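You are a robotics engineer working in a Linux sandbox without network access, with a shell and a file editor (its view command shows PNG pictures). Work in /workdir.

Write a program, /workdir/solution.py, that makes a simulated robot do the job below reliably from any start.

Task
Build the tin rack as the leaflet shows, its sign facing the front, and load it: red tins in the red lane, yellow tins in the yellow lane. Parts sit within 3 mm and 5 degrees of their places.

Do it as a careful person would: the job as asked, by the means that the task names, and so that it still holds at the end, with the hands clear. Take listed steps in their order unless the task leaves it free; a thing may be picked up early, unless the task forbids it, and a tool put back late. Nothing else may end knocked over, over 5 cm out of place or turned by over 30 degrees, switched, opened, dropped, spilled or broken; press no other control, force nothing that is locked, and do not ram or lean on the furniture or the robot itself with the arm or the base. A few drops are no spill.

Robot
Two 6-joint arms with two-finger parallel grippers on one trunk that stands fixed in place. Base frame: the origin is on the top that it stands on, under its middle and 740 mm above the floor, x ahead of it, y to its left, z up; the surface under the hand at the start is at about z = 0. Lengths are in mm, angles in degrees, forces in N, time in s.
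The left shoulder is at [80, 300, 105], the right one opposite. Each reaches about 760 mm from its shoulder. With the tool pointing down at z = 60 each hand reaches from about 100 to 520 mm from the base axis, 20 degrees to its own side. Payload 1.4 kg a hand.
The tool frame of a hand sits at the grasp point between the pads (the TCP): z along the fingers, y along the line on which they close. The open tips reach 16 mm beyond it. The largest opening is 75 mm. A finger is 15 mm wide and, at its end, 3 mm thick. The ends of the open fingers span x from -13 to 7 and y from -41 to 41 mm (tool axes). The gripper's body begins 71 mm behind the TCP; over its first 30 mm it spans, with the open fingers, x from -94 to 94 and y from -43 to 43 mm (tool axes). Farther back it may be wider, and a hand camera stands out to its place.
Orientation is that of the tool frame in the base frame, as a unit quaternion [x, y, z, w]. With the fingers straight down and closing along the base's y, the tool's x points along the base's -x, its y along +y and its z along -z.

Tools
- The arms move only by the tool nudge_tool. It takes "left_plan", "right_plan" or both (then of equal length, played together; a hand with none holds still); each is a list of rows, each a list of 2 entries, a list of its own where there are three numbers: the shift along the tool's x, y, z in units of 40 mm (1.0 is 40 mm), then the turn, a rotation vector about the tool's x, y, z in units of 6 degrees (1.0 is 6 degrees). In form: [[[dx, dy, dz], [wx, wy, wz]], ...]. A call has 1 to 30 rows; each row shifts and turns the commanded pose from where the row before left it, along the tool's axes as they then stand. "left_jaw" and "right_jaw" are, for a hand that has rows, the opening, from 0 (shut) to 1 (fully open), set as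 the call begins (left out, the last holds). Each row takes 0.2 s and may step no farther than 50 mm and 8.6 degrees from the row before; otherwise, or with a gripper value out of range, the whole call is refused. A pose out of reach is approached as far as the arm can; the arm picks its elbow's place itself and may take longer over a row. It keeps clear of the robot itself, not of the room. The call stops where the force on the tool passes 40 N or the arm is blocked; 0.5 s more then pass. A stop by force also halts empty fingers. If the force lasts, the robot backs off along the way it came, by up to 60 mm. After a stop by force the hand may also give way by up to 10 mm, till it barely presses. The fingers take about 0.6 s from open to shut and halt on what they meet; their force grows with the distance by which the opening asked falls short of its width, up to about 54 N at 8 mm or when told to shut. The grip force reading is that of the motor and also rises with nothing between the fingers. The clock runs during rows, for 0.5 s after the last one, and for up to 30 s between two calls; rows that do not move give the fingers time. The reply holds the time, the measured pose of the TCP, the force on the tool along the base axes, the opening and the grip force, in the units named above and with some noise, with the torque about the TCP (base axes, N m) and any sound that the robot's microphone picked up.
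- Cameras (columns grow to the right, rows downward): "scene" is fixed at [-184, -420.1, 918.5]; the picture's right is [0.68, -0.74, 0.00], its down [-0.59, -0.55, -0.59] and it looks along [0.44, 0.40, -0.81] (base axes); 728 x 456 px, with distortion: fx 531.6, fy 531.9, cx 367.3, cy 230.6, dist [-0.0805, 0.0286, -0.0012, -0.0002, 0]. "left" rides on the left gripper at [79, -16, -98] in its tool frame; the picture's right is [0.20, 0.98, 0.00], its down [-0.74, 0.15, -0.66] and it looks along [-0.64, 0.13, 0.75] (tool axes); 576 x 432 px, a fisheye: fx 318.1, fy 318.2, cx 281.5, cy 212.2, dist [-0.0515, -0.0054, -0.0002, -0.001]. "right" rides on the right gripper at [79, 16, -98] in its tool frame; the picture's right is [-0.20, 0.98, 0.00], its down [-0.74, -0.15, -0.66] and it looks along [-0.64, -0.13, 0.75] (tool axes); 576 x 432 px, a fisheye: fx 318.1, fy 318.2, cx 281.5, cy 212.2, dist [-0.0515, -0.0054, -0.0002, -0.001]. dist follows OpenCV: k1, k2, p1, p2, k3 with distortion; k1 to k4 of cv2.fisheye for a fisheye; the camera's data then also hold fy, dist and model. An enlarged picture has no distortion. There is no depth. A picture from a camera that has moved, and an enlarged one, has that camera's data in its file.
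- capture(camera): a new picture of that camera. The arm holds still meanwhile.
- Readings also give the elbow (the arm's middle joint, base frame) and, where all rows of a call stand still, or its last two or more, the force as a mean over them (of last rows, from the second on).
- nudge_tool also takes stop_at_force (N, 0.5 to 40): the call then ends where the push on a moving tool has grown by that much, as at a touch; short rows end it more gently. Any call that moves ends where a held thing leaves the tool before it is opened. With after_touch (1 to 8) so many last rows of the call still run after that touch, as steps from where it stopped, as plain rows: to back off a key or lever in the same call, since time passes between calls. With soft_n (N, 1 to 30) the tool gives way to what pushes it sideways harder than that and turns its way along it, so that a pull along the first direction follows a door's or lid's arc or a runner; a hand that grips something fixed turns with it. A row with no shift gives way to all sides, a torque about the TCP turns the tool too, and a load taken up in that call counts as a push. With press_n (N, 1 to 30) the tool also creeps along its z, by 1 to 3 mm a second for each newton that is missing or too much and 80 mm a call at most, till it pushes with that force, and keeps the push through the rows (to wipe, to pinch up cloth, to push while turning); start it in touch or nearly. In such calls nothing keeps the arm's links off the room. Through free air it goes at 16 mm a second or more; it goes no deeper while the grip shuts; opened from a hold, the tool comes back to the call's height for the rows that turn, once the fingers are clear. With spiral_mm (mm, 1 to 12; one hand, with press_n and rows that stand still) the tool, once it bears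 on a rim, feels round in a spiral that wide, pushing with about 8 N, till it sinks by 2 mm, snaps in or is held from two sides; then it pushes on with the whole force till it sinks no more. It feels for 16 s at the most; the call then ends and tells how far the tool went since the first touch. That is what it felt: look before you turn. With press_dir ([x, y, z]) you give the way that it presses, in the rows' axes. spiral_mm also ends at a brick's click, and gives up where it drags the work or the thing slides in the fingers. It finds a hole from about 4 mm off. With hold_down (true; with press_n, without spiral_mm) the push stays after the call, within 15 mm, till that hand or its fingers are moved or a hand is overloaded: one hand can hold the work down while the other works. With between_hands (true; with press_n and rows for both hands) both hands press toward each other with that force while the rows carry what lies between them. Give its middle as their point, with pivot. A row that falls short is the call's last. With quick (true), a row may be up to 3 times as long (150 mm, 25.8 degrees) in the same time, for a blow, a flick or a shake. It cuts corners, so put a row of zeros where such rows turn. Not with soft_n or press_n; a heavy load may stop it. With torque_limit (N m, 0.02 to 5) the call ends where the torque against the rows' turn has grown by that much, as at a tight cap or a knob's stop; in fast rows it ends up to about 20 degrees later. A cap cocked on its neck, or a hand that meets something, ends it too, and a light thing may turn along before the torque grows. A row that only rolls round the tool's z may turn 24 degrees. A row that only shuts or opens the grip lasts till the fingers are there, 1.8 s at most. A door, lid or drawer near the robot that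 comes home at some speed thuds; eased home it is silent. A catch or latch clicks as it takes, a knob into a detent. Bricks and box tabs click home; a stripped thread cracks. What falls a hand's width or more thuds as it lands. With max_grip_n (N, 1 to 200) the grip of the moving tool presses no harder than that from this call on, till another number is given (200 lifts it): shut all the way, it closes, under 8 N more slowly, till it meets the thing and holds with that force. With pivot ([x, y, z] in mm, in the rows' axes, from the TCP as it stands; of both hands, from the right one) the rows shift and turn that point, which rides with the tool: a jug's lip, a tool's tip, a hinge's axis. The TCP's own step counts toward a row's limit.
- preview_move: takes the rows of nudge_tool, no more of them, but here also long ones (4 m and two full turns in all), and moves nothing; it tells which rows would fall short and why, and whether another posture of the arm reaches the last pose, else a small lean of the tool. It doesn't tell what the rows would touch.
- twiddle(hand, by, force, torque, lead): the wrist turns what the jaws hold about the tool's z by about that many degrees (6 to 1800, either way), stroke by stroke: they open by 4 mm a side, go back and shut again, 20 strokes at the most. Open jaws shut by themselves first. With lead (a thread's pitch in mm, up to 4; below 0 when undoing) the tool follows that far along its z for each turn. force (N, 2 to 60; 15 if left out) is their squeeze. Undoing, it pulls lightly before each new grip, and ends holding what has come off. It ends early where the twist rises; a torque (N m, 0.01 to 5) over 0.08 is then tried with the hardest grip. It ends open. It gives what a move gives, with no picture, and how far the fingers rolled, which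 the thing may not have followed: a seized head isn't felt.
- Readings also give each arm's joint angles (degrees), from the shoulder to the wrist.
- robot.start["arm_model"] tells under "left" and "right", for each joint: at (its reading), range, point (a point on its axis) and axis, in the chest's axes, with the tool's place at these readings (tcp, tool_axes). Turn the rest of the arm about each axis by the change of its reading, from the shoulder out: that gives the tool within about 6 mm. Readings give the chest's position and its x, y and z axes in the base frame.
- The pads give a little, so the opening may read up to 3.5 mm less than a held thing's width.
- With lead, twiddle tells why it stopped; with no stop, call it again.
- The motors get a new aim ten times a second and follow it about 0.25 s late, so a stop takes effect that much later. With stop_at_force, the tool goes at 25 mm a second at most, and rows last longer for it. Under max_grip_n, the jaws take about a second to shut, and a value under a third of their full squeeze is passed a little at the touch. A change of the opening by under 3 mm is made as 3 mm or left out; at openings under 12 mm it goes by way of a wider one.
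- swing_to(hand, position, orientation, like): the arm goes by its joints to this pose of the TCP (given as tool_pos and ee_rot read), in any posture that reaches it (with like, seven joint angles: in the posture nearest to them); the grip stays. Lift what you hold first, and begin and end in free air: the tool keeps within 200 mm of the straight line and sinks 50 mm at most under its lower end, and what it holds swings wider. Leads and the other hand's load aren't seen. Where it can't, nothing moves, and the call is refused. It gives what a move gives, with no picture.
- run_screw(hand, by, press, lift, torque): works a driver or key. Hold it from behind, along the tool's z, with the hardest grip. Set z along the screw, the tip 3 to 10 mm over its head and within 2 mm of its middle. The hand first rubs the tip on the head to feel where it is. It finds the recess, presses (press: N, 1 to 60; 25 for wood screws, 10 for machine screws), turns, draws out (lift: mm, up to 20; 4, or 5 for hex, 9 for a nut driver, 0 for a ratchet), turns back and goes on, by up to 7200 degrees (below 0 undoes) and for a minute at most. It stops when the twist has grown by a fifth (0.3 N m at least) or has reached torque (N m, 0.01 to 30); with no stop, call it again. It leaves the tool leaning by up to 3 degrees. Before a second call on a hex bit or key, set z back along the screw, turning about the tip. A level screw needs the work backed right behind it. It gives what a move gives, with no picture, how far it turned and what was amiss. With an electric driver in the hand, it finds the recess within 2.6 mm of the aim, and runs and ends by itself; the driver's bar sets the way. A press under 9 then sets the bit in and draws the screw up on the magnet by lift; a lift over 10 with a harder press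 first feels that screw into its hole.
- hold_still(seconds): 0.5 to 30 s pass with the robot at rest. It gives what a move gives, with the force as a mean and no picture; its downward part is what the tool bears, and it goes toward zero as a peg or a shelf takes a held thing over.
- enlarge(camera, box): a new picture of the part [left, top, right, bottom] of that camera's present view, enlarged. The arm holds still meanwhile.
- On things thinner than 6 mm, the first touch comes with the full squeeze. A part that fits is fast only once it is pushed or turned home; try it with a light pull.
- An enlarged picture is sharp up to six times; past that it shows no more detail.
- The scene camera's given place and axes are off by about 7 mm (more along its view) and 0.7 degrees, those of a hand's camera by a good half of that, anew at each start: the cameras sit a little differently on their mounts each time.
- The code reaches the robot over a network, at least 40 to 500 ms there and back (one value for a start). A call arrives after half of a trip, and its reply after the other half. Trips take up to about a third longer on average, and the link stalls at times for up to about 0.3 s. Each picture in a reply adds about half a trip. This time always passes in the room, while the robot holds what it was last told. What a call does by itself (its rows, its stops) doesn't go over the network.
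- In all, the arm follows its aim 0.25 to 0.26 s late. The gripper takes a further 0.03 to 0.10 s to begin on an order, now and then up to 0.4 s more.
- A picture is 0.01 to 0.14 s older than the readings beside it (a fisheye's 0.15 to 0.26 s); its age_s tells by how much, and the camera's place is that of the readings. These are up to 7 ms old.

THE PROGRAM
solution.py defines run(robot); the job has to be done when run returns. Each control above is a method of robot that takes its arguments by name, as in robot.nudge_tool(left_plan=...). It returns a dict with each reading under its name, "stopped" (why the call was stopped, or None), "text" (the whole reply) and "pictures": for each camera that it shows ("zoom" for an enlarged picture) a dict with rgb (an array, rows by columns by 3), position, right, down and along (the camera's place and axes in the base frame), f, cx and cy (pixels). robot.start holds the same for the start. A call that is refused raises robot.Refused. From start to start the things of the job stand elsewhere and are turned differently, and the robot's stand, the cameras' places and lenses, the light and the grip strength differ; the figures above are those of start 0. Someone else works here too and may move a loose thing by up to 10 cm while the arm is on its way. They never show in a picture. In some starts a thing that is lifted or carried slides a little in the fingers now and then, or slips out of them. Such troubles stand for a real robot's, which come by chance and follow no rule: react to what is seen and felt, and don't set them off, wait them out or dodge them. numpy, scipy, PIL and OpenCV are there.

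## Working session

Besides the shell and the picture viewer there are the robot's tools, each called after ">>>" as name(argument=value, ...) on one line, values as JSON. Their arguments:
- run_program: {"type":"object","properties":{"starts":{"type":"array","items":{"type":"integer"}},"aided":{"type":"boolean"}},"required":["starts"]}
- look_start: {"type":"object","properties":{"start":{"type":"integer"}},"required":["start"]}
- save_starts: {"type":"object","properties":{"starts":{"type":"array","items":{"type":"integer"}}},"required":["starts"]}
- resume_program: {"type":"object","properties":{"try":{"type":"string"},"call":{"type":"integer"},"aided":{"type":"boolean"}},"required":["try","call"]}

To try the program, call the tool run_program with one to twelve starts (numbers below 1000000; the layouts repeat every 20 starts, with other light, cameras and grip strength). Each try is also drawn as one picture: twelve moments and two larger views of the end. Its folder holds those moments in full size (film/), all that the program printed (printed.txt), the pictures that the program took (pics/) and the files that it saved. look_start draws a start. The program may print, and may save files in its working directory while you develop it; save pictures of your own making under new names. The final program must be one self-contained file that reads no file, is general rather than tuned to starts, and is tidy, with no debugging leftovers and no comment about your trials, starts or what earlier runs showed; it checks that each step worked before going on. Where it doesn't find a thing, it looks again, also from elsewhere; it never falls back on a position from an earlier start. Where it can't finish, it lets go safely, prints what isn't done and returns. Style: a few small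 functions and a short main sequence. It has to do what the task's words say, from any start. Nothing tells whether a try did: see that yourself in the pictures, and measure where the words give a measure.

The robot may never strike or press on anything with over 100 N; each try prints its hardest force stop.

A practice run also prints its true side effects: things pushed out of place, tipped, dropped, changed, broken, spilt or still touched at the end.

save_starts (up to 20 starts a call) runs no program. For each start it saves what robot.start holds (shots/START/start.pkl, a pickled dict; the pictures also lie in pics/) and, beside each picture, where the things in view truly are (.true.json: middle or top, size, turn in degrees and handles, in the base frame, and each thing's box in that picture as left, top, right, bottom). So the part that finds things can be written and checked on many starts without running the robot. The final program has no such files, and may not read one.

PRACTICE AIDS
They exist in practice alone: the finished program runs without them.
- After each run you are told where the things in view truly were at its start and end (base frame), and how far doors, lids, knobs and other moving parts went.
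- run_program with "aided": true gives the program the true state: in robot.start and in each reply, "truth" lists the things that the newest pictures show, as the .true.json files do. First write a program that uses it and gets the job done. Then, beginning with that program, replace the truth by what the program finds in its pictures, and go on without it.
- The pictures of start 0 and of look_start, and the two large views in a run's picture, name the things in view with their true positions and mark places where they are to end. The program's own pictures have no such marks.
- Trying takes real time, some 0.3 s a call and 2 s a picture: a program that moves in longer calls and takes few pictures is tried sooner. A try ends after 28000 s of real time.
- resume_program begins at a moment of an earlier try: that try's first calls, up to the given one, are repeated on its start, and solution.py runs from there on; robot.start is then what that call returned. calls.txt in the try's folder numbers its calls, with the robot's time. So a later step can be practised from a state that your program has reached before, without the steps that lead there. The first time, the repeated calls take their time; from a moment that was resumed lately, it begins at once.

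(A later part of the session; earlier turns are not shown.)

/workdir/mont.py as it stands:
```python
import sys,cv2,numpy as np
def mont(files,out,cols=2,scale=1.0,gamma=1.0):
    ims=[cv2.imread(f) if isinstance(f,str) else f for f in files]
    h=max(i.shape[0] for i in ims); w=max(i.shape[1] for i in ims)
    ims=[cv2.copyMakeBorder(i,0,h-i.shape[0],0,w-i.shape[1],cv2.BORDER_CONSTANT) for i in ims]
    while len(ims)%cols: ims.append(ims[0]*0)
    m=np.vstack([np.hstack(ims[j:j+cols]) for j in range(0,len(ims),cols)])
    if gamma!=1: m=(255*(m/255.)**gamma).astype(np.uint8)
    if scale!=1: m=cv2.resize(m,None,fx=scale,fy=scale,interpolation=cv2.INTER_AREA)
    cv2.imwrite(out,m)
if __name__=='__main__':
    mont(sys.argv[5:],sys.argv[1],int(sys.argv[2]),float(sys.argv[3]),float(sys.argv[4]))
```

View /workdir/v/m0.png

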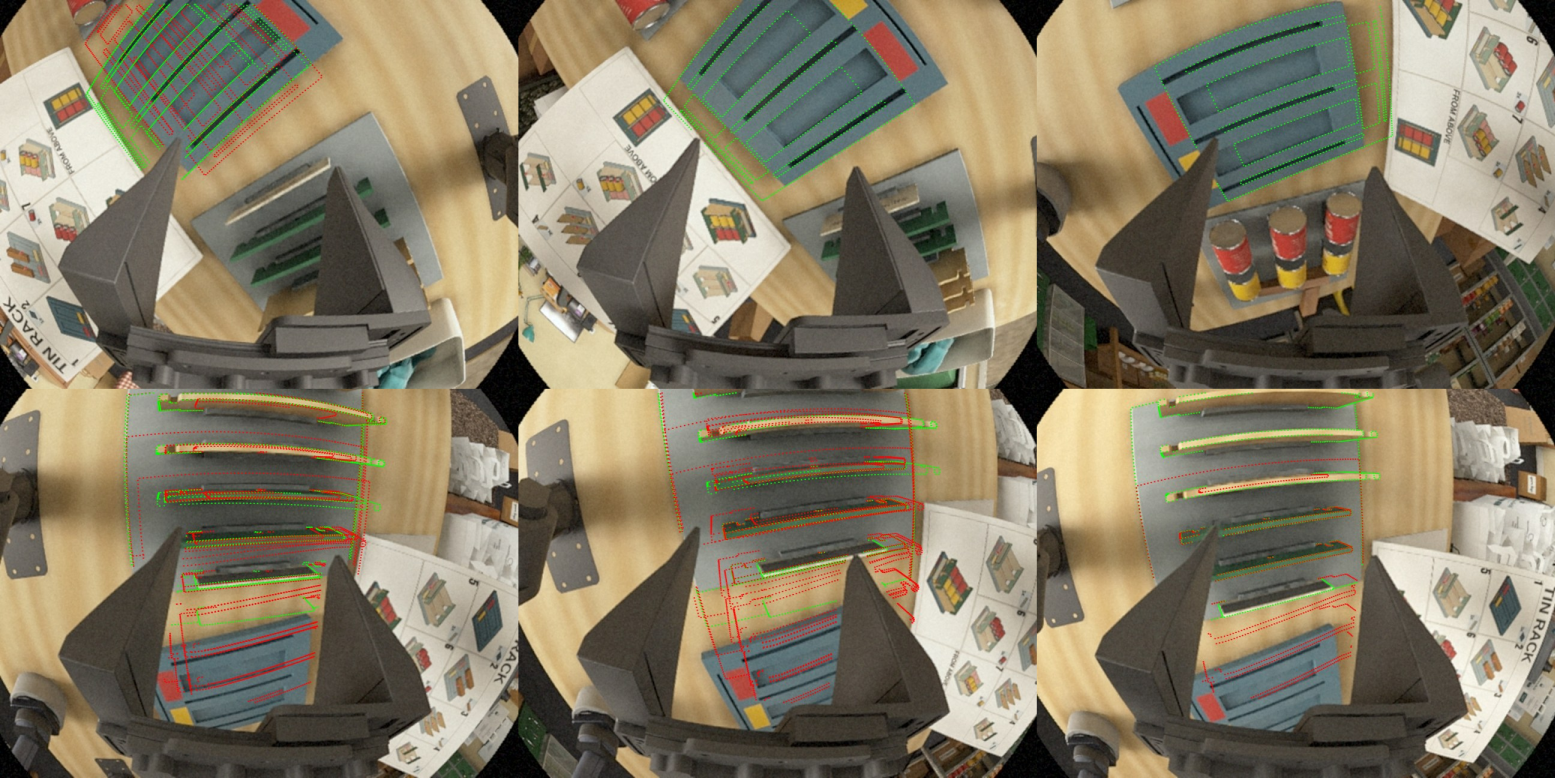

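```bash
cd /workdir; awk '/checkpoint 8 call/,/checkpoint 9 call/' runs/036_start52/log.txt | grep -v "^hover" | cut -c1-150 | head -150
```

```text
== checkpoint 8 call 358 real 901 {'nudg': 529, 'prev': 54, 'capt': 178, 'enla': 69}
home? True [ 201.61  134.53  -24.27   -0.16    0.21 -177.31] 329.3 -24.5
grip red tin 0.83 [ 0.   0.  -2.5] [-0.42  0.   -0.91] [ 0. -1.  0.] [-40.  -31.   63.8   0.    0.    0. ] right
#360 545s l 16  p [337.3 389.4 171.5] f [-2. -1. -2.] q [-16  12  80  85  89 -14] g 13.0  
#362 548s r 7 {'right_jaw': 1.0} p [366.3 -67.1  88.9] f [-2. -0. -0.] q [ 33  15  97  52  68 -56] g 74.9  
  o202 r red tin    0.75/0.48/110 d [-6.04  0.16 -1.29  0.18  0.35 -0.48] s [4.77 2.85 2.41 0.36 0.48 0.84] 0.2s
  o202 r red tin    0.75/0.53/110 d [-6.49  0.14 -1.1  -0.17  0.63 -0.45] s [7.67 6.64 3.85 3.02 3.04 5.07] 0.2s
doubt (6, 6, 3, 3, 3, 5) right 0.67 against 0.71 True
#364 550s r 5  p [368.  -56.4  60.9] f [ 1. -1.  1.] q [ 34  17 100  45  68 -54] g 74.9  
  o203 r red tin    0.80/0.67/108 d [1.43 1.48 0.44 0.01 0.05 0.26] s [1.28 1.43 1.62 0.35 0.32 0.29] 0.1s
#366 552s r 3  p [366.  -45.2  38.2] f [-0.  0.  1.] q [ 36  19 102  40  69 -53] g 74.9  
#367 554s r 3 {'right_jaw': 0.0} p [365.7 -45.2  38.4] f [-1. -1.  0.] q [ 36  19 102  40  69 -53] g 52.3  
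#368 556s r 6  p [362.1 -47.8  77.5] f [-0. -0. -4.] q [ 36  18  95  51  69 -53] g 52.3  
#370 560s r 13  p [261.5 160.6 137.4] f [-2. -3. -2.] q [ 63  28  73  44  74 -22] g 52.3  
  o204 r base       0.64/0.25/14 d [-0.86  0.65  1.75  0.14  0.24  0.01] s [2.46 2.32 2.97 0.28 0.46 0.34] 0.2s
  o204 r cross bar  0.73/0.17/101 d [-1.69  0.83  1.98  0.21  0.42  0.06] s [2.06 2.21 2.73 0.35 0.48 0.35] 0.1s
  o204 r cross bar  0.96/0.86/84 d [-1.91  1.58  2.31  0.25  0.5  -0.03] s [2.35 2.17 3.32 0.36 0.48 0.35] 0.1s
  o204 r wall       0.90/0.74/70 d [ 0.01  1.04  0.13 -0.1   0.03  0.02] s [0.67 0.99 0.47 0.44 0.16 0.16] 0.0s
  o204 r wall       0.99/0.97/141 d [-0.04  0.16  0.   -0.16 -0.04  0.06] s [0.33 0.48 0.24 0.43 0.1  0.13] 0.1s
  o204 r wall       0.00/0.00/0 d [ 0.  0.  0. -0. -0.  0.] s [0.31 0.33 0.25 0.42 0.1  0.11] 0.0s
  o204 r red tin    0.74/0.64/103 d [-0.63 -0.3  -0.06 -0.03 -0.22  0.05] s [2.25 0.62 2.25 0.71 1.66 0.72] 0.2s
#372 563s r 5  p [262.5 171.7 125.8] f [-2. -2. -1.] q [ 64  28  75  38  75 -21] g 52.3  
#373 565s r 5  p [263.  171.2 125.8] f [-0.  1. -0.] q [ 64  28  75  38  75 -21] g 52.3  
#374 566s r 5  p [267.  168.1 121.6] f [ 0. -0. -1.] q [ 63  28  76  38  74 -21] g 52.3  
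#375 568s r 5  p [262.4 166.6 117.9] f [ 1.  1. -1.] q [ 63  28  77  37  75 -22] g 52.3  
  o205 r base       0.00/0.00/0 d [ 0. -0.  0.  0. -0.  0.] s [2.09 1.81 2.23 0.24 0.38 0.27] 0.0s
  o205 r cross bar  0.68/0.24/104 d [-0.7   1.38  0.59  0.13  0.17 -0.2 ] s [1.78 1.72 2.06 0.32 0.41 0.29] 0.1s
  o205 r cross bar  0.97/0.95/59 d [ 0.81  2.64  0.76  0.09  0.17 -0.32] s [1.94 1.69 2.5  0.32 0.39 0.28] 0.0s
  o205 r wall       0.78/0.55/60 d [-0.25 -0.08  0.22 -0.08  0.06 -0.01] s [0.65 0.82 0.41 0.52 0.16 0.16] 0.1s
  o205 r wall       0.94/0.11/141 d [ 0.09  0.48 -0.09  0.16 -0.03  0.06] s [0.38 0.51 0.23 0.46 0.11 0.15] 0.1s
  o205 r wall       0.00/0.00/0 d [ 0. -0.  0. -0.  0. -0.] s [0.4  0.38 0.26 0.58 0.1  0.13] 0.0s
  o205 r red tin    0.76/0.64/103 d [-0.09 -0.01 -0.07 -0.03 -0.06  0.01] s [1.04 0.14 1.01 0.7  0.73 0.2 ] 0.1s
change 5.34
#377 571s r 5  p [266.4 167.5 126.9] f [-0.  2. -1.] q [ 63  27  76  38  75 -21] g 52.3  
#378 573s r 5  p [268.3 166.9 124.9] f [-0. -0. -0.] q [ 63  28  77  37  74 -21] g 52.3  
#379 575s r 5  p [267.6 166.  121.9] f [ 0.  2. -1.] q [ 63  28  77  37  75 -22] g 52.3  
#380 576s r 5  p [266.3 167.5 124.6] f [-1. -2. -1.] q [ 63  28  76  38  74 -21] g 52.3  
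  o206 r base       0.00/0.00/0 d [ 0. -0. -0. -0.  0. -0.] s [1.77 1.54 2.03 0.2  0.33 0.23] 0.0s
  o206 r cross bar  0.63/0.21/101 d [-0.37 -0.95  0.37  0.01  0.06  0.08] s [1.52 1.47 1.88 0.3  0.36 0.25] 0.1s
  o206 r cross bar  0.96/0.95/57 d [-0.23  0.31 -0.45  0.01  0.03 -0.01] s [1.62 1.44 2.26 0.29 0.34 0.25] 0.0s
  o206 r wall       0.82/0.52/67 d [-0.35 -0.09  0.24 -0.01  0.05  0.02] s [0.55 0.75 0.36 0.37 0.14 0.15] 0.1s
  o206 r wall       0.97/0.65/140 d [-0.13  0.07  0.03  0.03 -0.02  0.04] s [0.37 0.49 0.23 0.25 0.11 0.14] 0.0s
  o206 r wall       0.00/0.00/0 d [-0.  0.  0. -0. -0.  0.] s [0.32 0.34 0.24 0.58 0.1  0.12] 0.0s
  o206 r red tin    0.74/0.62/104 d [ 0.25 -0.01  0.22 -0.01  0.24 -0.02] s [1.03 0.1  1.01 0.7  0.73 0.14] 0.1s
change 1.31
#382 579s r 5  p [265.6 166.4 118.8] f [-2. -2. -2.] q [ 63  28  77  37  75 -21] g 52.3  
#383 581s r 5  p [265.3 166.6 123.9] f [-1.  1.  1.] q [ 63  28  76  38  75 -22] g 52.3  
#384 583s r 5  p [267.5 167.1 123. ] f [0. 2. 0.] q [ 63  28  77  38  75 -21] g 52.3  
#385 584s r 5  p [267.7 167.4 126.3] f [-1.  1. -0.] q [ 63  28  76  38  75 -22] g 52.3  
entry (0, 0) [ 0.05  1.12 16.82  0.29 12.4   0.22] lean 0.0
#386 586s r 5  p [267.  166.8 105.6] f [ 0.  0. -0.] q [ 63  28  79  35  75 -21] g 52.3  
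#387 588s r 5  p [266.6 159.  100.4] f [ 2.  4. -1.] q [ 62  27  82  34  74 -22] g 52.3  
#388 590s r 5  p [266.5 164.8  96. ] f [-2. -5. -3.] q [ 64  39  60  54  79 -23] g 52.3  
#389 592s r 5  p [266.9 169.9  90.4] f [ 2.  2. -1.] q [ 65  40  59  54  79 -22] g 52.3  
#390 593s r 5  p [267.  170.4  75. ] f [ 1.  3. -1.] q [ 65  40  62  51  80 -22] g 52.3  
#391 595s r 5  p [267.1 170.9  71.2] f [3. 4. 3.] q [ 65  40  65  48  80 -22] g 52.3  
lag 4.3 4.3 3.2
#392 596s r 2  p [266.9 170.6  70.2] f [-1. -4.  3.] q [ 65  40  65  48  80 -22] g 52.3  
lag 3.3 6.3 3.1
#393 597s r 2  p [267.  170.6  70.2] f [-0. -1.  4.] q [ 65  40  65  48  80 -22] g 52.3  
lag 3.3 9.3 3.9
#394 598s r 2  p [267.  170.6  70. ] f [-1. -2.  3.] q [ 65  40  65  48  79 -22] g 52.3  
lag 3.1 12.1 3.4
felt [-3.62  0.9   2.77  0.2   0.77 -0.03] 3.3
  o207 r base       0.00/0.00/0 d [ 0. -0. -0. -0. -0. -0.] s [2.5  1.98 3.15 0.28 0.53 0.37] 0.1s
  o207 r cross bar  0.67/0.33/94 d [-1.59 -2.43  0.59  0.19  0.34  0.67] s [2.13 1.88 2.91 0.35 0.54 0.38] 0.1s
  o207 r cross bar  0.98/0.95/49 d [-2.18 -0.1   0.75  0.06  0.4   0.12] s [2.25 1.85 3.48 0.35 0.53 0.38] 0.0s
  o207 r wall       0.74/0.27/23 d [-0.03  0.01  0.03  0.01 -0.    0.01] s [0.75 0.97 0.41 0.33 0.18 0.24] 0.1s
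  o207 r wall       0.85/0.24/136 d [-1.09 -2.    0.35  0.02  0.05  0.13] s [0.83 0.96 0.4  0.25 0.18 0.24] 0.1s
  o207 r wall       0.00/0.00/0 d [ 0. -0. -0. -0. -0.  0.] s [1.02 0.96 0.5  0.59 0.18 0.24] 0.0s
  o207 r red tin    0.57/0.45/74 d [ 0.61  0.01 -2.48 -0.01  0.17 -0.02] s [1.03 0.08 1.01 0.7  0.72 0.12] 0.1s
  o207 r red tin    0.70/0.46/70 d [ 5.93  0.   -2.9   0.01  1.2   0.  ] s [ 5.1   0.08 10.05  0.7   4.07  0.12] 0.2s
  o207 r red tin    0.69/0.46/71 d [ 6.04  0.   -2.88  0.01  1.19  0.  ] s [10.05  0.09 15.03  0.7  20.01  0.12] 0.8s
MISHAP the red tin in the hand can't be made out
== checkpoint 8m1 call 395 real 989 {'nudg': 597, 'prev': 57, 'capt': 190, 'enla': 69}
#396 602s r 4  p [268.2 173.2 101. ] f [-1. -4. -3.] q [ 65  41  57  55  79 -22] g 52.3  
home? True [-5.15 24.3  36.59  0.39  0.97 -0.27] 25.4 37.3
#398 604s r 3  p [265.2 168.3 131.4] f [2. 3. 1.] q [ 63  29  72  43  75 -21] g 52.3  
  o208 r base       1.00/1.00/12 d [-2.01  0.97  2.08  0.15  0.4  -0.06] s [2.35 1.7  2.82 0.27 0.45 0.29] 0.1s
  o208 r cross bar  0.63/0.16/101 d [-1.87  1.17  2.11  0.21  0.45 -0.05] s [2.08 1.57 2.61 0.34 0.47 0.3 ] 0.1s
  o208 r cross bar  0.94/0.94/71 d [-0.59  2.09  2.41  0.23  0.38 -0.19] s [2.   1.51 3.13 0.33 0.46 0.29] 0.0s
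  o208 r wall       0.79/0.62/72 d [-0.14  0.67  0.22 -0.04  0.06 -0.02] s [0.67 0.94 0.43 0.31 0.16 0.2 ] 0.1s
  o208 r wall       0.99/0.92/140 d [-0.03 -0.38  0.01  0.1  -0.    0.11] s [0.37 0.42 0.22 0.23 0.11 0.16] 0.0s
  o208 r wall       0.00/0.00/0 d [-0. -0.  0.  0. -0. -0.] s [0.34 0.31 0.24 0.58 0.11 0.12] 0.0s
  o208 r red tin    0.57/0.40/105 d [ 0.16  0.02 -2.78  0.01 -0.18 -0.03] s [1.43 0.08 1.42 0.7  1.01 0.12] 0.1s
  o208 r red tin    0.74/0.65/108 d [ 5.37  0.02 -2.76  0.03  1.8  -0.04] s [ 5.2   0.08 10.1   0.7   4.12  0.12] 0.2s
doubt (5, 0, 10, 0, 4, 0) right 0.71 against 0.52 False
  o208 r red tin    0.74/0.62/108 d [ 5.38  0.01 -2.75  0.02  1.82 -0.04] s [10.1   0.09 15.07  0.7  20.03  0.12] 1.0s
doubt (10, 0, 15, 0, 20, 0) right 0.7 against 0.71 True
#400 608s r 5  p [265.3 171.8 132.9] f [-0. -0. -0.] q [ 64  30  70  43  76 -22] g 52.3  
#401 610s r 5  p [267.2 171.  124.8] f [-0.  0.  1.] q [ 63  30  72  42  75 -21] g 52.3  
#402 611s r 5  p [266.6 170.3 125.1] f [-1.  1. -1.] q [ 63  30  71  42  76 -22] g 52.3  
#403 613s r 5  p [266.5 171.2 129.5] f [-0.  0. -0.] q [ 64  30  71  43  76 -22] g 52.3  
  o209 r base       1.00/1.00/10 d [-0.44 -0.85 -0.29 -0.07  0.02  0.03] s [2.2  1.57 2.12 0.23 0.4  0.24] 0.1s
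  o209 r cross bar  0.63/0.17/97 d [-0.39 -0.49  0.29  0.03  0.07  0.07] s [1.91 1.48 1.95 0.31 0.42 0.26] 0.1s
  o209 r cross bar  0.96/0.95/70 d [-0.25  0.31 -0.35  0.03  0.01  0.01] s [1.93 1.45 2.38 0.3  0.4  0.25] 0.0s
  o209 r wall       0.85/0.64/71 d [-0.02  0.43  0.1  -0.16  0.05 -0.01] s [0.56 0.74 0.37 0.49 0.15 0.16] 0.1s
  o209 r wall       0.99/0.97/140 d [-0.09 -0.05  0.03 -0.03 -0.01  0.03] s [0.34 0.44 0.21 0.44 0.11 0.14] 0.0s
  o209 r wall       0.00/0.00/0 d [ 0. -0.  0.  0.  0.  0.] s [0.34 0.33 0.25 0.71 0.11 0.12] 0.0s
  o209 r red tin    0.74/0.60/108 d [ 0.03  0.01  0.03 -0.    0.02 -0.04] s [1.03 0.07 1.01 0.69 0.73 0.1 ] 0.1s
  o209 r red tin    0.75/0.60/108 d [ 0.04  0.01  0.01 -0.    0.   -0.04] s [ 5.11  0.08 10.05  0.69  4.07  0.1 ] 0.2s
doubt (5, 0, 10, 0, 4, 0) right 0.7 against 0.74 True
  o209 r red tin    0.75/0.60/108 d [ 0.05  0.01  0.03 -0.   -0.   -0.03] s [10.06  0.08 15.03  0.69 20.01  0.1 ] 1.0s
doubt (10, 0, 15, 0, 20, 0) right 0.7 against 0.74 True
change 1.45
#405 617s r 5  p [266.4 171.1 128.4] f [-1.  1.  0.] q [ 63  30  71  43  75 -22] g 52.3  
#406 619s r 5  p [267.7 173.2 127.1] f [ 0.  0. -0.] q [ 63  31  70  43  75 -22] g 52.3  
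#407 621s r 5  p [269.3 171.6 124.3] f [ 0.  1. -1.] q [ 63  31  71  42  75 -22] g 52.3  
#408 622s r 5  p [266.  172.  126.5] f [-0.  1. -0.] q [ 64  31  70  43  76 -21] g 52.3  
entry (0, 0) [ 0.56 -1.14 13.22 -0.13 11.74  0.  ] lean 0.0
#409 624s r 5  p [267.1 171.4 107. ] f [-0.  0. -1.] q [ 63  31  74  39  76 -21] g 52.3  
#410 626s r 5  p [267.6 163.8 105.8] f [ 1.  4. -0.] q [ 63  29  78  37  75 -22] g 52.3  
#411 628s r 5  p [268.1 169.5  98.8] f [-1. -5. -4.] q [ 65  42  54  59  80 -23] g 52.3  
#412 630s r 5  p [268.7 175.4  96.3] f [ 3.  5. -0.] q [ 65  44  51  59  80 -22] g 52.3  
#413 631s r 5  p [269.  175.9  79.2] f [ 2.  3. -0.] q [ 65  44  55  56  80 -22] g 52.3  
#414 633s r 5  p [269.3 176.   70.6] f [3. 4. 2.] q [ 65  44  57  54  80 -22] g 52.3  
felt [-3.47  2.46  0.71  0.32  0.5  -0.28] 1.2
  o210 r base       0.00/0.00/0 d [ 0.  0. -0.  0. -0. -0.] s [2.47 1.99 3.09 0.27 0.52 0.37] 0.1s
  o210 r cross bar  0.63/0.29/95 d [-1.72 -2.55  1.13  0.21  0.4   0.66] s [2.1  1.9  2.86 0.35 0.54 0.38] 0.1s
  o210 r cross bar  0.86/0.60/49 d [-2.85 -1.12  1.83  0.12  0.43  0.29] s [2.22 1.87 3.41 0.33 0.53 0.37] 0.1s
  o210 r wall       0.86/0.46/28 d [-0.28 -0.28  0.11 -0.04  0.03  0.02] s [0.76 1.02 0.41 0.35 0.18 0.25] 0.1s
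  o210 r wall       0.98/0.55/137 d [ 0.01 -0.1  -0.07  0.09 -0.03  0.1 ] s [0.53 0.54 0.28 0.25 0.13 0.21] 0.1s
  o210 r wall       0.00/0.00/0 d [ 0.  0.  0.  0. -0.  0.] s [0.39 0.28 0.26 0.71 0.1  0.14] 0.0s
  o210 r red tin    0.65/0.35/77 d [ 0.39  0.01 -0.07  0.01 -0.22 -0.01] s [1.03 0.07 1.01 0.69 0.72 0.09] 0.1s
  o210 r red tin    0.64/0.39/78 d [ 0.66  0.   -0.04  0.   -0.38 -0.  ] s [ 5.11  0.07 10.05  0.69  4.06  0.09] 0.2s
  o210 r red tin    0.67/0.43/78 d [ 0.67  0.   -0.02  0.   -0.39 -0.  ] s [10.06  0.07 15.03  0.69 20.01  0.09] 0.8s
seen [-1.58  4.12 -1.44  0.13 -0.25 -0.61] -1.2
#416 636s r 3 {'right_jaw': 0.8} p [270.2 175.7  70.3] f [-1. -1. -0.] q [ 65  44  57  54  80 -22] g 60.5  
#417 638s r 5  p [270.5 158.1 118.1] f [ 0.  1. -1.] q [ 64  39  54  60  80 -23] g 60.2  
  o211 r base       1.00/1.00/15 d [-0.05  0.57  0.53  0.06  0.06 -0.04] s [1.72 1.23 2.05 0.19 0.35 0.21] 0.1s
  o211 r cross bar  0.86/0.61/98 d [-0.21  0.09  0.14  0.04  0.05  0.  ] s [1.49 1.16 1.9  0.29 0.38 0.23] 0.1s
  o211 r cross bar  0.93/0.50/111 d [ 1.67  0.48  0.71  0.04 -0.1  -0.04] s [0.98 0.34 0.75 0.24 0.14 0.13] 0.1s
  o211 r wall       0.89/0.09/81 d [ 0.07 -0.41 -0.01  0.13  0.05 -0.04] s [0.2  0.44 0.21 0.28 0.11 0.1 ] 0.1s
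  o211 r wall       0.96/0.37/144 d [ 0.    0.37 -0.06  0.01  0.02 -0.06] s [0.16 0.33 0.17 0.17 0.1  0.09] 0.1s
  o211 r wall       0.00/0.00/0 d [-0. -0.  0. -0.  0. -0.] s [0.19 0.26 0.21 0.7  0.09 0.09] 0.0s
  o211 r red tin    0.81/0.60/86 d [-1.14 -0.03 -0.91  0.02 -1.16 -0.3 ] s [1.53 2.01 1.02 0.09 1.   1.  ] 0.1s
home? True [-1.06 -0.03 -0.83  0.   -1.14 -0.28] 1.6 -0.1
== checkpoint 9 call 418 real 1052 {'nudg': 646, 'prev': 58, 'capt': 197, 'enla': 69}
```

```bash
cd /workdir; awk '/checkpoint 9 call/,0' runs/036_start52/log.txt | grep "cross bar\|checkpoint\|felt\|seen\|lag\|entry" | awk '{ if ($3=="cross") {k=$1; if (k!=last) printf "%s", "\n"k; printf " %s",$5; last=k} else printf "\n%s",substr($0,1,70)}' | head -120
```

```text
== checkpoint 9 call 418 real 1052 {'nudg': 646, 'prev': 58, 'capt': 1
o214 0.81/0.43/85 1.00/1.00/127
o215 0.93/0.28/87 0.96/0.67/116
o216 0.92/0.55/88 0.99/0.99/109
o217 0.96/0.62/90 0.95/0.91/104
entry (0, 0) [ 0.62 -0.17 14.59 -0.19 12.33  0.05] lean 0.2
lag 4.3 4.3 -1.8
felt [-3.6   0.54 -0.17  0.34  0.44 -0.15] 0.3
o218 0.90/0.64/81 0.88/0.72/42
seen [-1.92  3.5  -1.57  0.15 -0.02 -0.32] -1.5
o219 0.89/0.55/110 0.96/0.80/114
== checkpoint 10 call 458 real 1142 {'nudg': 713, 'prev': 59, 'capt': 
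o222 0.91/0.42/168 0.93/0.86/81
o223 0.98/0.82/147 0.97/0.93/70
entry (0, 0) [ -1.49   3.13  13.23  -0.1  -11.59   1.9 ] lean 0.3
felt [ 3.18 -2.36 -4.21 -0.02 -0.31  0.19] -4.3
o224 0.90/0.23/89 0.93/0.81/72
seen [ 2.29 -2.63 -4.44 -0.05 -0.4   0.22] -4.5
o225 0.97/0.92/135 0.95/0.90/87
== checkpoint 11 call 490 real 1221 {'nudg': 768, 'prev': 63, 'capt': 
o228 0.87/0.19/105 0.95/0.77/150
o229 0.74/0.15/104 0.98/0.96/112
entry (0, 0) [ 0.63 -0.75 12.37  0.09 11.83 -0.02] lean 0.2
felt [-2.77  1.71 -0.55  0.15  0.69 -0.32] -0.1
o230 0.62/0.30/90 0.92/0.81/51
seen [-1.48  3.36 -0.97  0.01  0.82 -0.61] -0.5
o231 0.90/0.71/90 0.97/0.70/130
== checkpoint 12 call 521 real 1286 {'nudg': 815, 'prev': 65, 'capt': 
o234 0.87/0.39/147 0.98/0.90/131
o235 0.81/0.40/141 0.92/0.72/142
o236 0.81/0.38/144 0.95/0.74/133
entry (0, 0) [ 0.6   2.84 13.62 -0.26 11.85 -2.18] lean 0.4
lag 2.0 2.0 0.0
felt [-2.88  2.46 -1.1   0.63  0.01 -0.12] -0.4
o237 0.93/0.85/121 0.94/0.83/109
seen [-2.08  3.85 -2.12  0.49 -0.42 -0.17] -1.0
o238 0.99/0.94/137 0.96/0.71/116
== checkpoint 13 call 556 real 1354 {'nudg': 863, 'prev': 67, 'capt': 
o241 0.86/0.49/115 0.86/0.74/74
o242 0.95/0.30/105 0.88/0.67/68
o243 0.96/0.56/103 0.88/0.64/67
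entry (0, 0) [ 1.61  2.68 12.3  -0.24 11.62 -2.25] lean 0.3
lag 5.5 5.5 -4.2
lag 4.6 7.4 -1.6
lag 3.6 9.3 0.3
felt [-1.35 -0.23 -7.04 -0.2  -0.33  0.07] -6.7
o244 0.86/0.30/74 0.43/0.31/67
seen [-0.77  1.07 -8.49 -0.38 -0.4  -0.08] -7.8
o245 0.58/0.22/131 0.47/0.12/176
== checkpoint 14 call 594 real 1431 {'nudg': 920, 'prev': 68, 'capt': 
```

View /workdir/runs/036_start52/film.png

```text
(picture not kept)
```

```bash
cd /workdir; awk '/checkpoint 13 call/,0' runs/036_start52/log.txt | grep -v "^hover\| wall \| base " | cut -c1-150 | awk '/^grip/{print} /^entry/,0'; python3 mont.py v/m0.png 2 0.85 1.0 runs/036_start52/o243.jpg runs/036_start52/o244.jpg runs/036_start52/o245.jpg runs/036_start52/o238.jpg
```

```text
grip yellow tin 0.39 [ 0.    0.   -1.24] [-0.17  0.   -0.98] [ 0. -1.  0.] [40.   60.42 81.43 10.    0.    0.  ] right
entry (0, 0) [ 1.61  2.68 12.3  -0.24 11.62 -2.25] lean 0.3
#582 916s r 5  p [354.6  83.6 120.7] f [ 2.  2. -0.] q [ 54  31  68  55  85 -34] g 52.3  
#583 917s r 5  p [353.3  75.2 122.3] f [2. 4. 0.] q [ 53  28  72  52  84 -36] g 52.3  
#584 919s r 5  p [354.2  79.7 116.7] f [-3. -5. -4.] q [ 56  41  50  71  91 -35] g 52.3  
lag 5.5 5.5 -4.2
#585 920s r 2  p [354.3  79.8 115.8] f [-1. -2. -2.] q [ 56  42  50  70  91 -35] g 52.3  
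lag 4.6 7.4 -1.6
#586 921s r 2  p [354.3  80.  112.9] f [-1. -2. -2.] q [ 56  42  50  70  91 -35] g 52.3  
#587 923s r 5  p [356.3  85.8 108.1] f [-0.  2.  0.] q [ 56  44  48  71  92 -35] g 52.3  
lag 3.6 9.3 0.3
#588 924s r 2  p [355.8  85.   99.7] f [-2. -3. -2.] q [ 56  44  50  70  92 -35] g 52.3  
#589 926s r 5  p [355.4  84.9  83.5] f [ 2.  4. -1.] q [ 56  44  54  67  92 -35] g 52.3  
#590 928s r 4  p [354.2  85.6  73.8] f [ 2.  2. -1.] q [ 56  44  56  64  92 -35] g 52.3  
felt [-1.35 -0.23 -7.04 -0.2  -0.33  0.07] -6.7
  o244 r cross bar  0.86/0.30/74 d [ 0.27 -0.61  0.84  0.   -0.01  0.01] s [0.55 1.06 1.66 0.2  0.17 0.13] 0.1s
  o244 r cross bar  0.43/0.31/67 d [ 0.22  0.61  0.51 -0.    0.04 -0.04] s [0.27 0.4  0.38 0.18 0.14 0.12] 0.1s
  o244 r yellow tin 0.83/0.62/76 d [-0.12  0.03  0.02  0.01  0.18 -0.03] s [1.02 0.08 1.02 0.7  0.72 0.1 ] 0.1s
seen [-0.77  1.07 -8.49 -0.38 -0.4  -0.08] -7.8
#592 930s r 3 {'right_jaw': 0.8} p [354.3  85.8  75.7] f [ 1.  1. -0.] q [ 56  43  56  65  91 -34] g 60.0  
#593 932s r 5  p [346.5  79.1 135.2] f [-2. -4. -3.] q [ 56  41  46  75  91 -34] g 60.2  
  o245 r cross bar  0.58/0.22/131 d [ 0.47 -0.8   1.34  0.04 -0.01 -0.  ] s [0.41 0.61 1.03 0.17 0.11 0.09] 0.1s
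  o245 r cross bar  0.47/0.12/176 d [ 0.36  0.86  0.7  -0.03  0.13 -0.11] s [0.39 0.6  1.07 0.15 0.11 0.1 ] 0.1s
  o245 r yellow tin 0.81/0.59/86 d [-0.77  0.21 -2.14 -0.02 -1.03 -0.59] s [1.52 2.03 1.14 0.12 1.01 1.  ] 0.1s
home? True [-0.56  0.06 -1.6  -0.   -0.99 -0.6 ] 1.1 -1.0
== checkpoint 14 call 594 real 1431 {'nudg': 920, 'prev': 68, 'capt': 256, 'enla': 69}
#596 935s l 4  p [394.7 296.4 129.5] f [-3.  0. -1.] q [ 0 24 74 82 90  1] g 60.5  
#598 939s r 16  p [ 396.7 -294.5  125.7] f [ 1. -1.  0.] q [ 1 25 74 81 90  0] g 60.2  
#600 941s l 2  p [399.9 295.9 129.1] f [-3.  0. -1.] q [ 0 25 73 82 90  1] g 60.5  
#602 942s r 2  p [ 396.7 -296.4  125.4] f [2. 0. 1.] q [ 0 25 74 81 90  0] g 60.2  
```

View /workdir/v/m0.png

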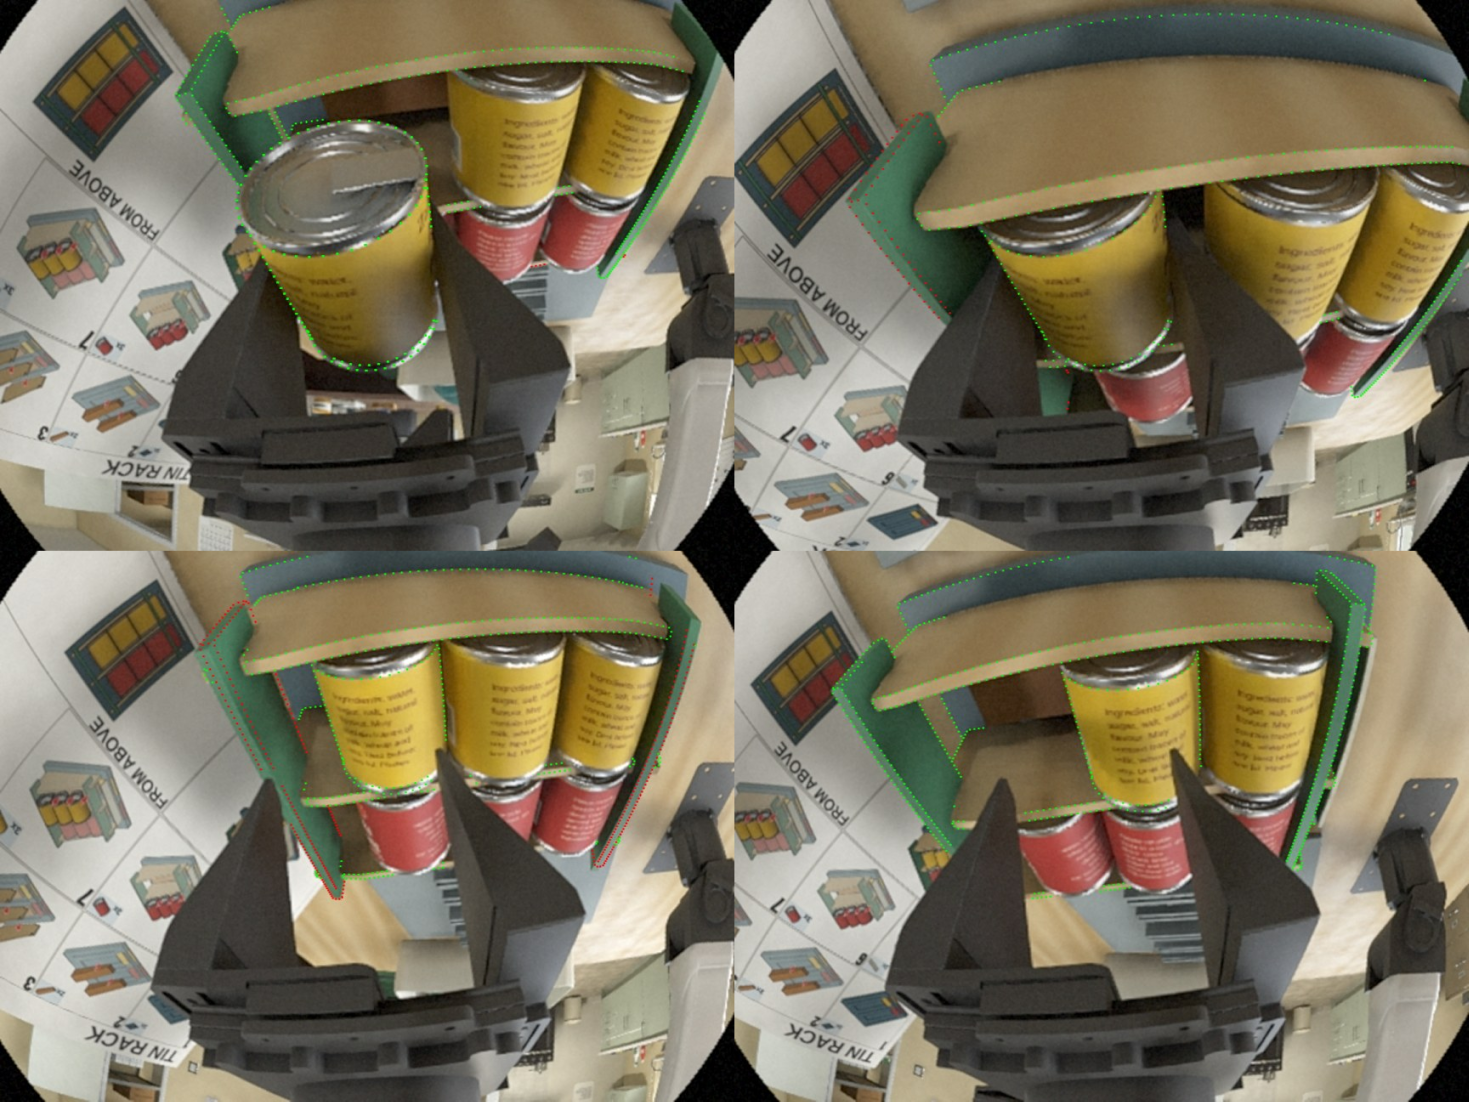

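```bash
cd /workdir; awk '/checkpoint 1 call/,/checkpoint 2 call/' runs/036_start53/log.txt | grep -v "^hover" | awk '{ if ($1 ~ /^o[0-9]/) { n[$1]++; split($4,a,"/"); if (a[1]>0.6 || n[$1]<2) print } else print }' | cut -c1-150 | head -50; grep -n "^ramp\|^parts b\|^base" runs/036_start53/log.txt; awk '/checkpoint 2 call/,/checkpoint 3 call/' runs/036_start53/log.txt | grep -v "^hover" | cut -c1-150 | head -32
```

```text
== checkpoint 1 call 116 real 299 {'nudg': 148, 'prev': 23, 'capt': 77, 'enla': 16}
home? True [ 414.04 -459.86  -15.4    -0.5     4.21   -4.76] 625.6 -9.9
#118 169s l 15  p [342.8 305.  171.7] f [-3.  0. -2.] q [-2 11 82 85 89 -2] g 74.9  
#120 176s r 29 {'right_jaw': 1.0} p [ 646.3 -387.7  145.2] f [ 0. -0.  1.] q [-10  41  54  48 100  93] g 74.9  
  o082 r ramp       0.15/0.03/190 d [ -1.24 -11.76   6.5    1.14  -2.8   -3.77] s [4.49 5.27 5.06 2.01 3.03 3.02] 0.3s
MISHAP the ramp is not where it was
== checkpoint 1m1 call 121 real 315 {'nudg': 157, 'prev': 26, 'capt': 79, 'enla': 16}
#123 179s r 6 {'right_jaw': 1.0} p [ 551.1 -397.9  239.2] f [ 4. -1.  2.] q [-21  23  64  55  73  72] g 74.9  
  o083 r ramp       0.08/0.02/203 d [21.59  1.93  5.02  0.23 -2.35  0.58] s [8.31 5.2  5.88 2.26 1.11 0.63] 0.2s
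#126 203s r 6 {'right_jaw': 1.0} p [ 416.5 -335.5  255.7] f [ 3. -1.  2.] q [-23   4  80  75  66  76] g 74.9  
  o084 r ramp       0.20/0.04/86 d [ 5.78 11.75 -8.72 -0.48  1.    0.93] s [7.78 7.97 7.3  3.02 3.04 5.02] 0.2s
#129 222s r 9 {'right_jaw': 1.0} p [ 259.8 -362.9  188.4] f [ 0. -0.  1.] q [-29 -15 103  79  81  22] g 74.9  
  o085 r ramp       0.68/0.33/142 d [ 1.65  1.02  2.84 -1.69  4.82 -4.19] s [7.65 7.23 5.42 3.01 3.04 5.02] 0.3s
  o085 r ramp       0.97/0.79/148 d [-2.06 -7.57 -4.24 -1.9  -0.39  0.67] s [7.65 7.23 5.42 3.01 3.04 5.02] 0.1s
  o085 r ramp       0.68/0.36/146 d [  1.85  -1.26 -11.18  -2.36   7.02  -2.75] s [7.6  7.21 8.27 8.   6.02 5.02] 1.3s
  o085 r ramp       0.97/0.79/148 d [ -2.21  -7.45 -21.01  -1.97  -0.52   0.75] s [7.6  7.21 8.27 8.   6.02 5.02] 0.1s
home? True [ -69.33 -486.16  -15.83   -2.03   -0.27  -21.45] 519.5 -14.2
#132 227s r 7 {'right_jaw': 1.0} p [ 249.9 -419.1  137.4] f [-0. -0.  1.] q [-22  -9 110  74 113  44] g 74.9  
  o086 r ramp       0.99/0.88/180 d [ 0.36  1.36  2.25 -0.11 -1.08  1.39] s [4.92 4.31 4.39 2.01 3.05 3.03] 0.1s
  o086 r ramp       0.78/0.44/183 d [-0.81 -2.54  2.98 -0.65  0.44  0.75] s [5.04 4.31 4.28 2.01 3.05 3.02] 0.3s
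NOTE ends 1 [ 1.94 -2.09 -1.59]
grip ramp 0.75 [12.   0.  24.5] [ 0.  0. -1.] [0. 1. 0.] [40.   5.5 16.   0.   0.  90. ] right
watch 2.42 [-41.41 -39.18 120.23  61.83  -4.09 -27.79]
#135 232s l 12 {'left_jaw': 1.0} p [215.8 176.3 193.6] f [ 1. -1.  3.] q [ 41 -40 120  62  86 -28] g 74.9  
#137 235s r 9 {'right_jaw': 0.7} p [ 243.5 -501.8   87. ] f [-1.  2. -1.] q [-44   5 107  63  91 -22] g 56.2  
  o087 r ramp       0.95/0.87/111 d [-1.73  1.96 -1.63  0.33  1.61 -1.64] s [2.58 2.47 1.66 0.51 0.97 1.01] 0.1s
#139 237s r 5  p [ 244.7 -503.6   49. ] f [-1.  0.  1.] q [-44   9 112  56  92 -21] g 56.2  
  o088 r ramp       0.96/0.88/114 d [ 0.    0.11 -0.44  0.03  0.35  0.01] s [1.83 0.89 1.3  0.41 0.65 0.19] 0.1s
#141 238s r 3  p [ 244.4 -504.4   25.2] f [-0.  0.  1.] q [-44  11 116  50  92 -21] g 56.2  
#142 240s r 3 {'right_jaw': 0.0} p [ 244.6 -504.    25.4] f [ 0. -0.  1.] q [-44  11 116  51  91 -21] g 33.5  
#143 242s r 6  p [ 244.2 -501.8   73.3] f [ 0. -1. -2.] q [-44   8 108  62  91 -21] g 33.5  
#145 247s r 20  p [280.4   2.6  70. ] f [ 0. -0. -1.] q [49 27 83 67 90 50] g 33.5  
  o089 l base       0.87/0.67/538 d [ 2.97  0.33  3.49 -0.12 -0.76  0.19] s [2.47 2.75 3.75 0.45 0.44 0.38] 0.1s
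  o090 r base       0.99/0.95/284 d [-1.18 -0.59  0.86  0.22  0.08  0.21] s [2.1  2.32 2.39 0.4  0.4  0.38] 0.1s
  o091 l ramp       0.94/0.57/140 d [-2.52  0.14  2.34  0.08  0.23  0.14] s [2.28 0.67 2.28 0.72 1.66 0.73] 0.1s
  o092 r ramp       0.79/0.22/84 d [-0.05  0.18  0.03 -0.03  0.1  -0.19] s [0.46 0.5  0.38 0.37 0.3  0.43] 0.1s
#148 250s r 5  p [287.2   2.4  52.2] f [0. 0. 0.] q [48 28 85 64 90 49] g 33.5  
#149 252s r 5  p [287.5   2.4  51.6] f [-1. -0. -0.] q [48 28 86 63 90 49] g 33.5  
#150 254s r 5  p [286.2   2.1  50. ] f [ 0.  1. -0.] q [48 29 86 63 90 50] g 33.5  
#151 255s r 5  p [286.3   4.1  51.6] f [-1.  0.  0.] q [48 29 85 64 90 49] g 33.5  
  o093 l base       0.92/0.67/551 d [-0.05  0.13 -0.01 -0.04 -0.04 -0.01] s [0.52 0.61 0.4  0.08 0.09 0.12] 0.1s
  o094 r base       0.99/0.95/281 d [ 0.59  0.96  0.21  0.07  0.01 -0.26] s [1.44 1.56 1.61 0.29 0.29 0.19] 0.1s
  o095 l ramp       0.96/0.82/147 d [-0.16  0.08  0.03 -0.19 -0.1  -0.01] s [1.1  0.53 1.08 0.36 0.76 0.43] 0.1s
  o096 r ramp       0.78/0.47/81 d [-0.06  0.12  0.07 -0.04  0.1  -0.17] s [0.43 0.44 0.35 0.27 0.29 0.37] 0.1s
change 2.54
#154 258s r 5  p [286.    0.8  48. ] f [1. 1. 0.] q [48 28 86 63 90 49] g 33.5  
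#155 260s r 5  p [287.9   1.5  52.9] f [ 1.  1. -0.] q [48 28 85 64 90 49] g 33.5  
#156 262s r 5  p [285.4   2.6  49.6] f [ 0.  2. -0.] q [48 28 86 63 90 50] g 33.5  
#157 263s r 5  p [286.7   1.9  51.5] f [ 0.  1. -0.] q [48 28 86 63 90 49] g 33.5  
entry (0, 0) [-0.14 -0.1   6.36  0.23 -0.05  0.02] lean 0.0
73:base [265.01  26.06  -0.13  -0.04  -0.03 -87.9 ]
74:parts board [288.88 306.01   0.09   0.02   0.03  -4.47]
81:ramp [ 290.42 -345.85   10.86   -0.52    1.73   -1.99]
82:ramp [ 704.86 -461.15    1.43   -0.66    3.94   -2.78]
== checkpoint 2 call 165 real 499 {'nudg': 230, 'prev': 58, 'capt': 105, 'enla': 26}
home? True [ 28.33 218.94  -3.32   0.02  -0.04  -6.8 ] 233.2 -3.4
grip wall 1.0 [ 5.  0. 41.] [ 0.  0. -1.] [0. 1. 0.] [-80.    9.5  13.    0.    0.   90. ] left
watch 1.73 [ 60.98 -20.68  96.7   79.29  -3.43  97.02]
#167 278s r 24 {'right_jaw': 1.0} p [ 229.8 -106.3  258.3] f [ 1.  1. -1.] q [ 61 -21  97  79  93 -97] g 74.9  
#169 281s l 12 {'left_jaw': 0.4} p [301.3 328.2 110.9] f [-2. -1. -1.] q [ -6   2 106  71  88 -10] g 28.5  
  o105 l wall       0.69/0.08/146 d [-0.91  4.11 -0.26  0.13  0.1  -0.37] s [2.83 2.04 1.7  0.36 0.48 0.65] 0.2s
  o105 l wall       0.69/0.08/146 d [-0.91  4.11 -0.26  0.13  0.1  -0.37] s [2.83 2.04 1.7  0.36 0.48 0.65] 0.2s
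MISHAP the wall is not where it was
== checkpoint 2m1 call 170 real 516 {'nudg': 240, 'prev': 60, 'capt': 107, 'enla': 26}
#172 287s r 24  p [ 351.3 -290.2  170.9] f [-5. -0. -3.] q [ 1 13 79 86 90  4] g 74.9  
#174 289s l 3 {'left_jaw': 1.0} p [267.  322.7 158.9] f [1. 1. 0.] q [ -4  -9 105  79  89 -11] g 74.9  
  o106 l wall       0.92/0.18/158 d [ 0.04 -0.01  0.08  0.09 -0.   -0.01] s [1.67 1.53 0.53 0.31 0.1  0.54] 0.2s
  o106 l wall       0.92/0.18/158 d [ 0.03 -0.01  0.1   0.09 -0.   -0.01] s [8.17 8.15 0.56 0.31 0.11 4.04] 0.2s
#177 292s l 3 {'left_jaw': 1.0} p [255.9 292.8 177.8] f [-0.  1. -2.] q [  1 -13 103  82  91   6] g 74.9  
#180 295s l 8 {'left_jaw': 1.0} p [269.  134.6 226.3] f [-2.  1. -0.] q [15 -6 95 82 63 53] g 74.9  
#183 298s l 8  p [340.1 301.9 171.9] f [-3. -0. -2.] q [-1 10 83 85 89  0] g 74.9  
#185 301s r 8 {'right_jaw': 1.0} p [ 224.2 -162.   159.2] f [1. 2. 2.] q [ 34  -4 101  82  81  -4] g 74.9  
#188 303s r 5 {'right_jaw': 1.0} p [ 242.2 -220.7  210.6] f [-0.  1. -1.] q [ 23 -19 100  81  90   0] g 74.9  
#191 307s r 13 {'right_jaw': 1.0} p [ 421.3 -287.3  248.4] f [-3. -0. -2.] q [ 20  10  74  81 115 -77] g 74.9  
#194 312s l 17 {'left_jaw': 1.0} p [256.  325.3 194.6] f [1. 1. 0.] q [-34 -27 114  81  73  77] g 74.9  
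  o107 l wall       0.95/0.79/180 d [-0.12  0.01  0.09  0.07  0.    0.03] s [1.66 1.53 0.54 0.31 0.11 0.54] 0.1s
home? True [ 27.19 220.97  -3.1    0.18  -0.07  -6.59] 234.7 -3.3
grip wall 1.0 [ 5.  0. 41.] [ 0.  0. -1.] [0. 1. 0.] [-80.    9.5  13.    0.    0.   90. ] left
watch 1.63 [ 53.03 -22.43  95.61  78.1    2.43 106.76]
#197 317s r 12 {'right_jaw': 1.0} p [ 247.7 -113.1  273. ] f [0. 1. 3.] q [  52  -23   95   78   87 -108] g 74.9  
#199 321s l 18 {'left_jaw': 0.4} p [298.2 330.5 111.9] f [-1.  0. -2.] q [ -6   2 106  72  90 -10] g 28.5  
  o108 l wall       0.93/0.81/142 d [-2.95 -0.3  -1.67 -0.04  0.52 -0.53] s [2.62 2.26 1.63 0.26 0.45 0.67] 0.1s
#201 323s l 5  p [296.3 329.5  73.4] f [ 1. -0.  0.] q [ -6   3 113  63  89 -11] g 28.5  
  o109 l wall       0.87/0.69/144 d [-0.8  -0.54 -0.95 -0.07  0.2   0.01] s [2.2  0.51 1.32 0.19 0.41 0.14] 0.1s
#203 325s l 3  p [296.5 329.6  49.7] f [ 0. -0.  2.] q [ -6   4 118  58  89 -11] g 28.5  
#204 326s l 3 {'left_jaw': 0.0} p [296.4 330.7  49.3] f [-0. -0.  0.] q [ -6   4 118  58  89 -11] g 5.1  
```

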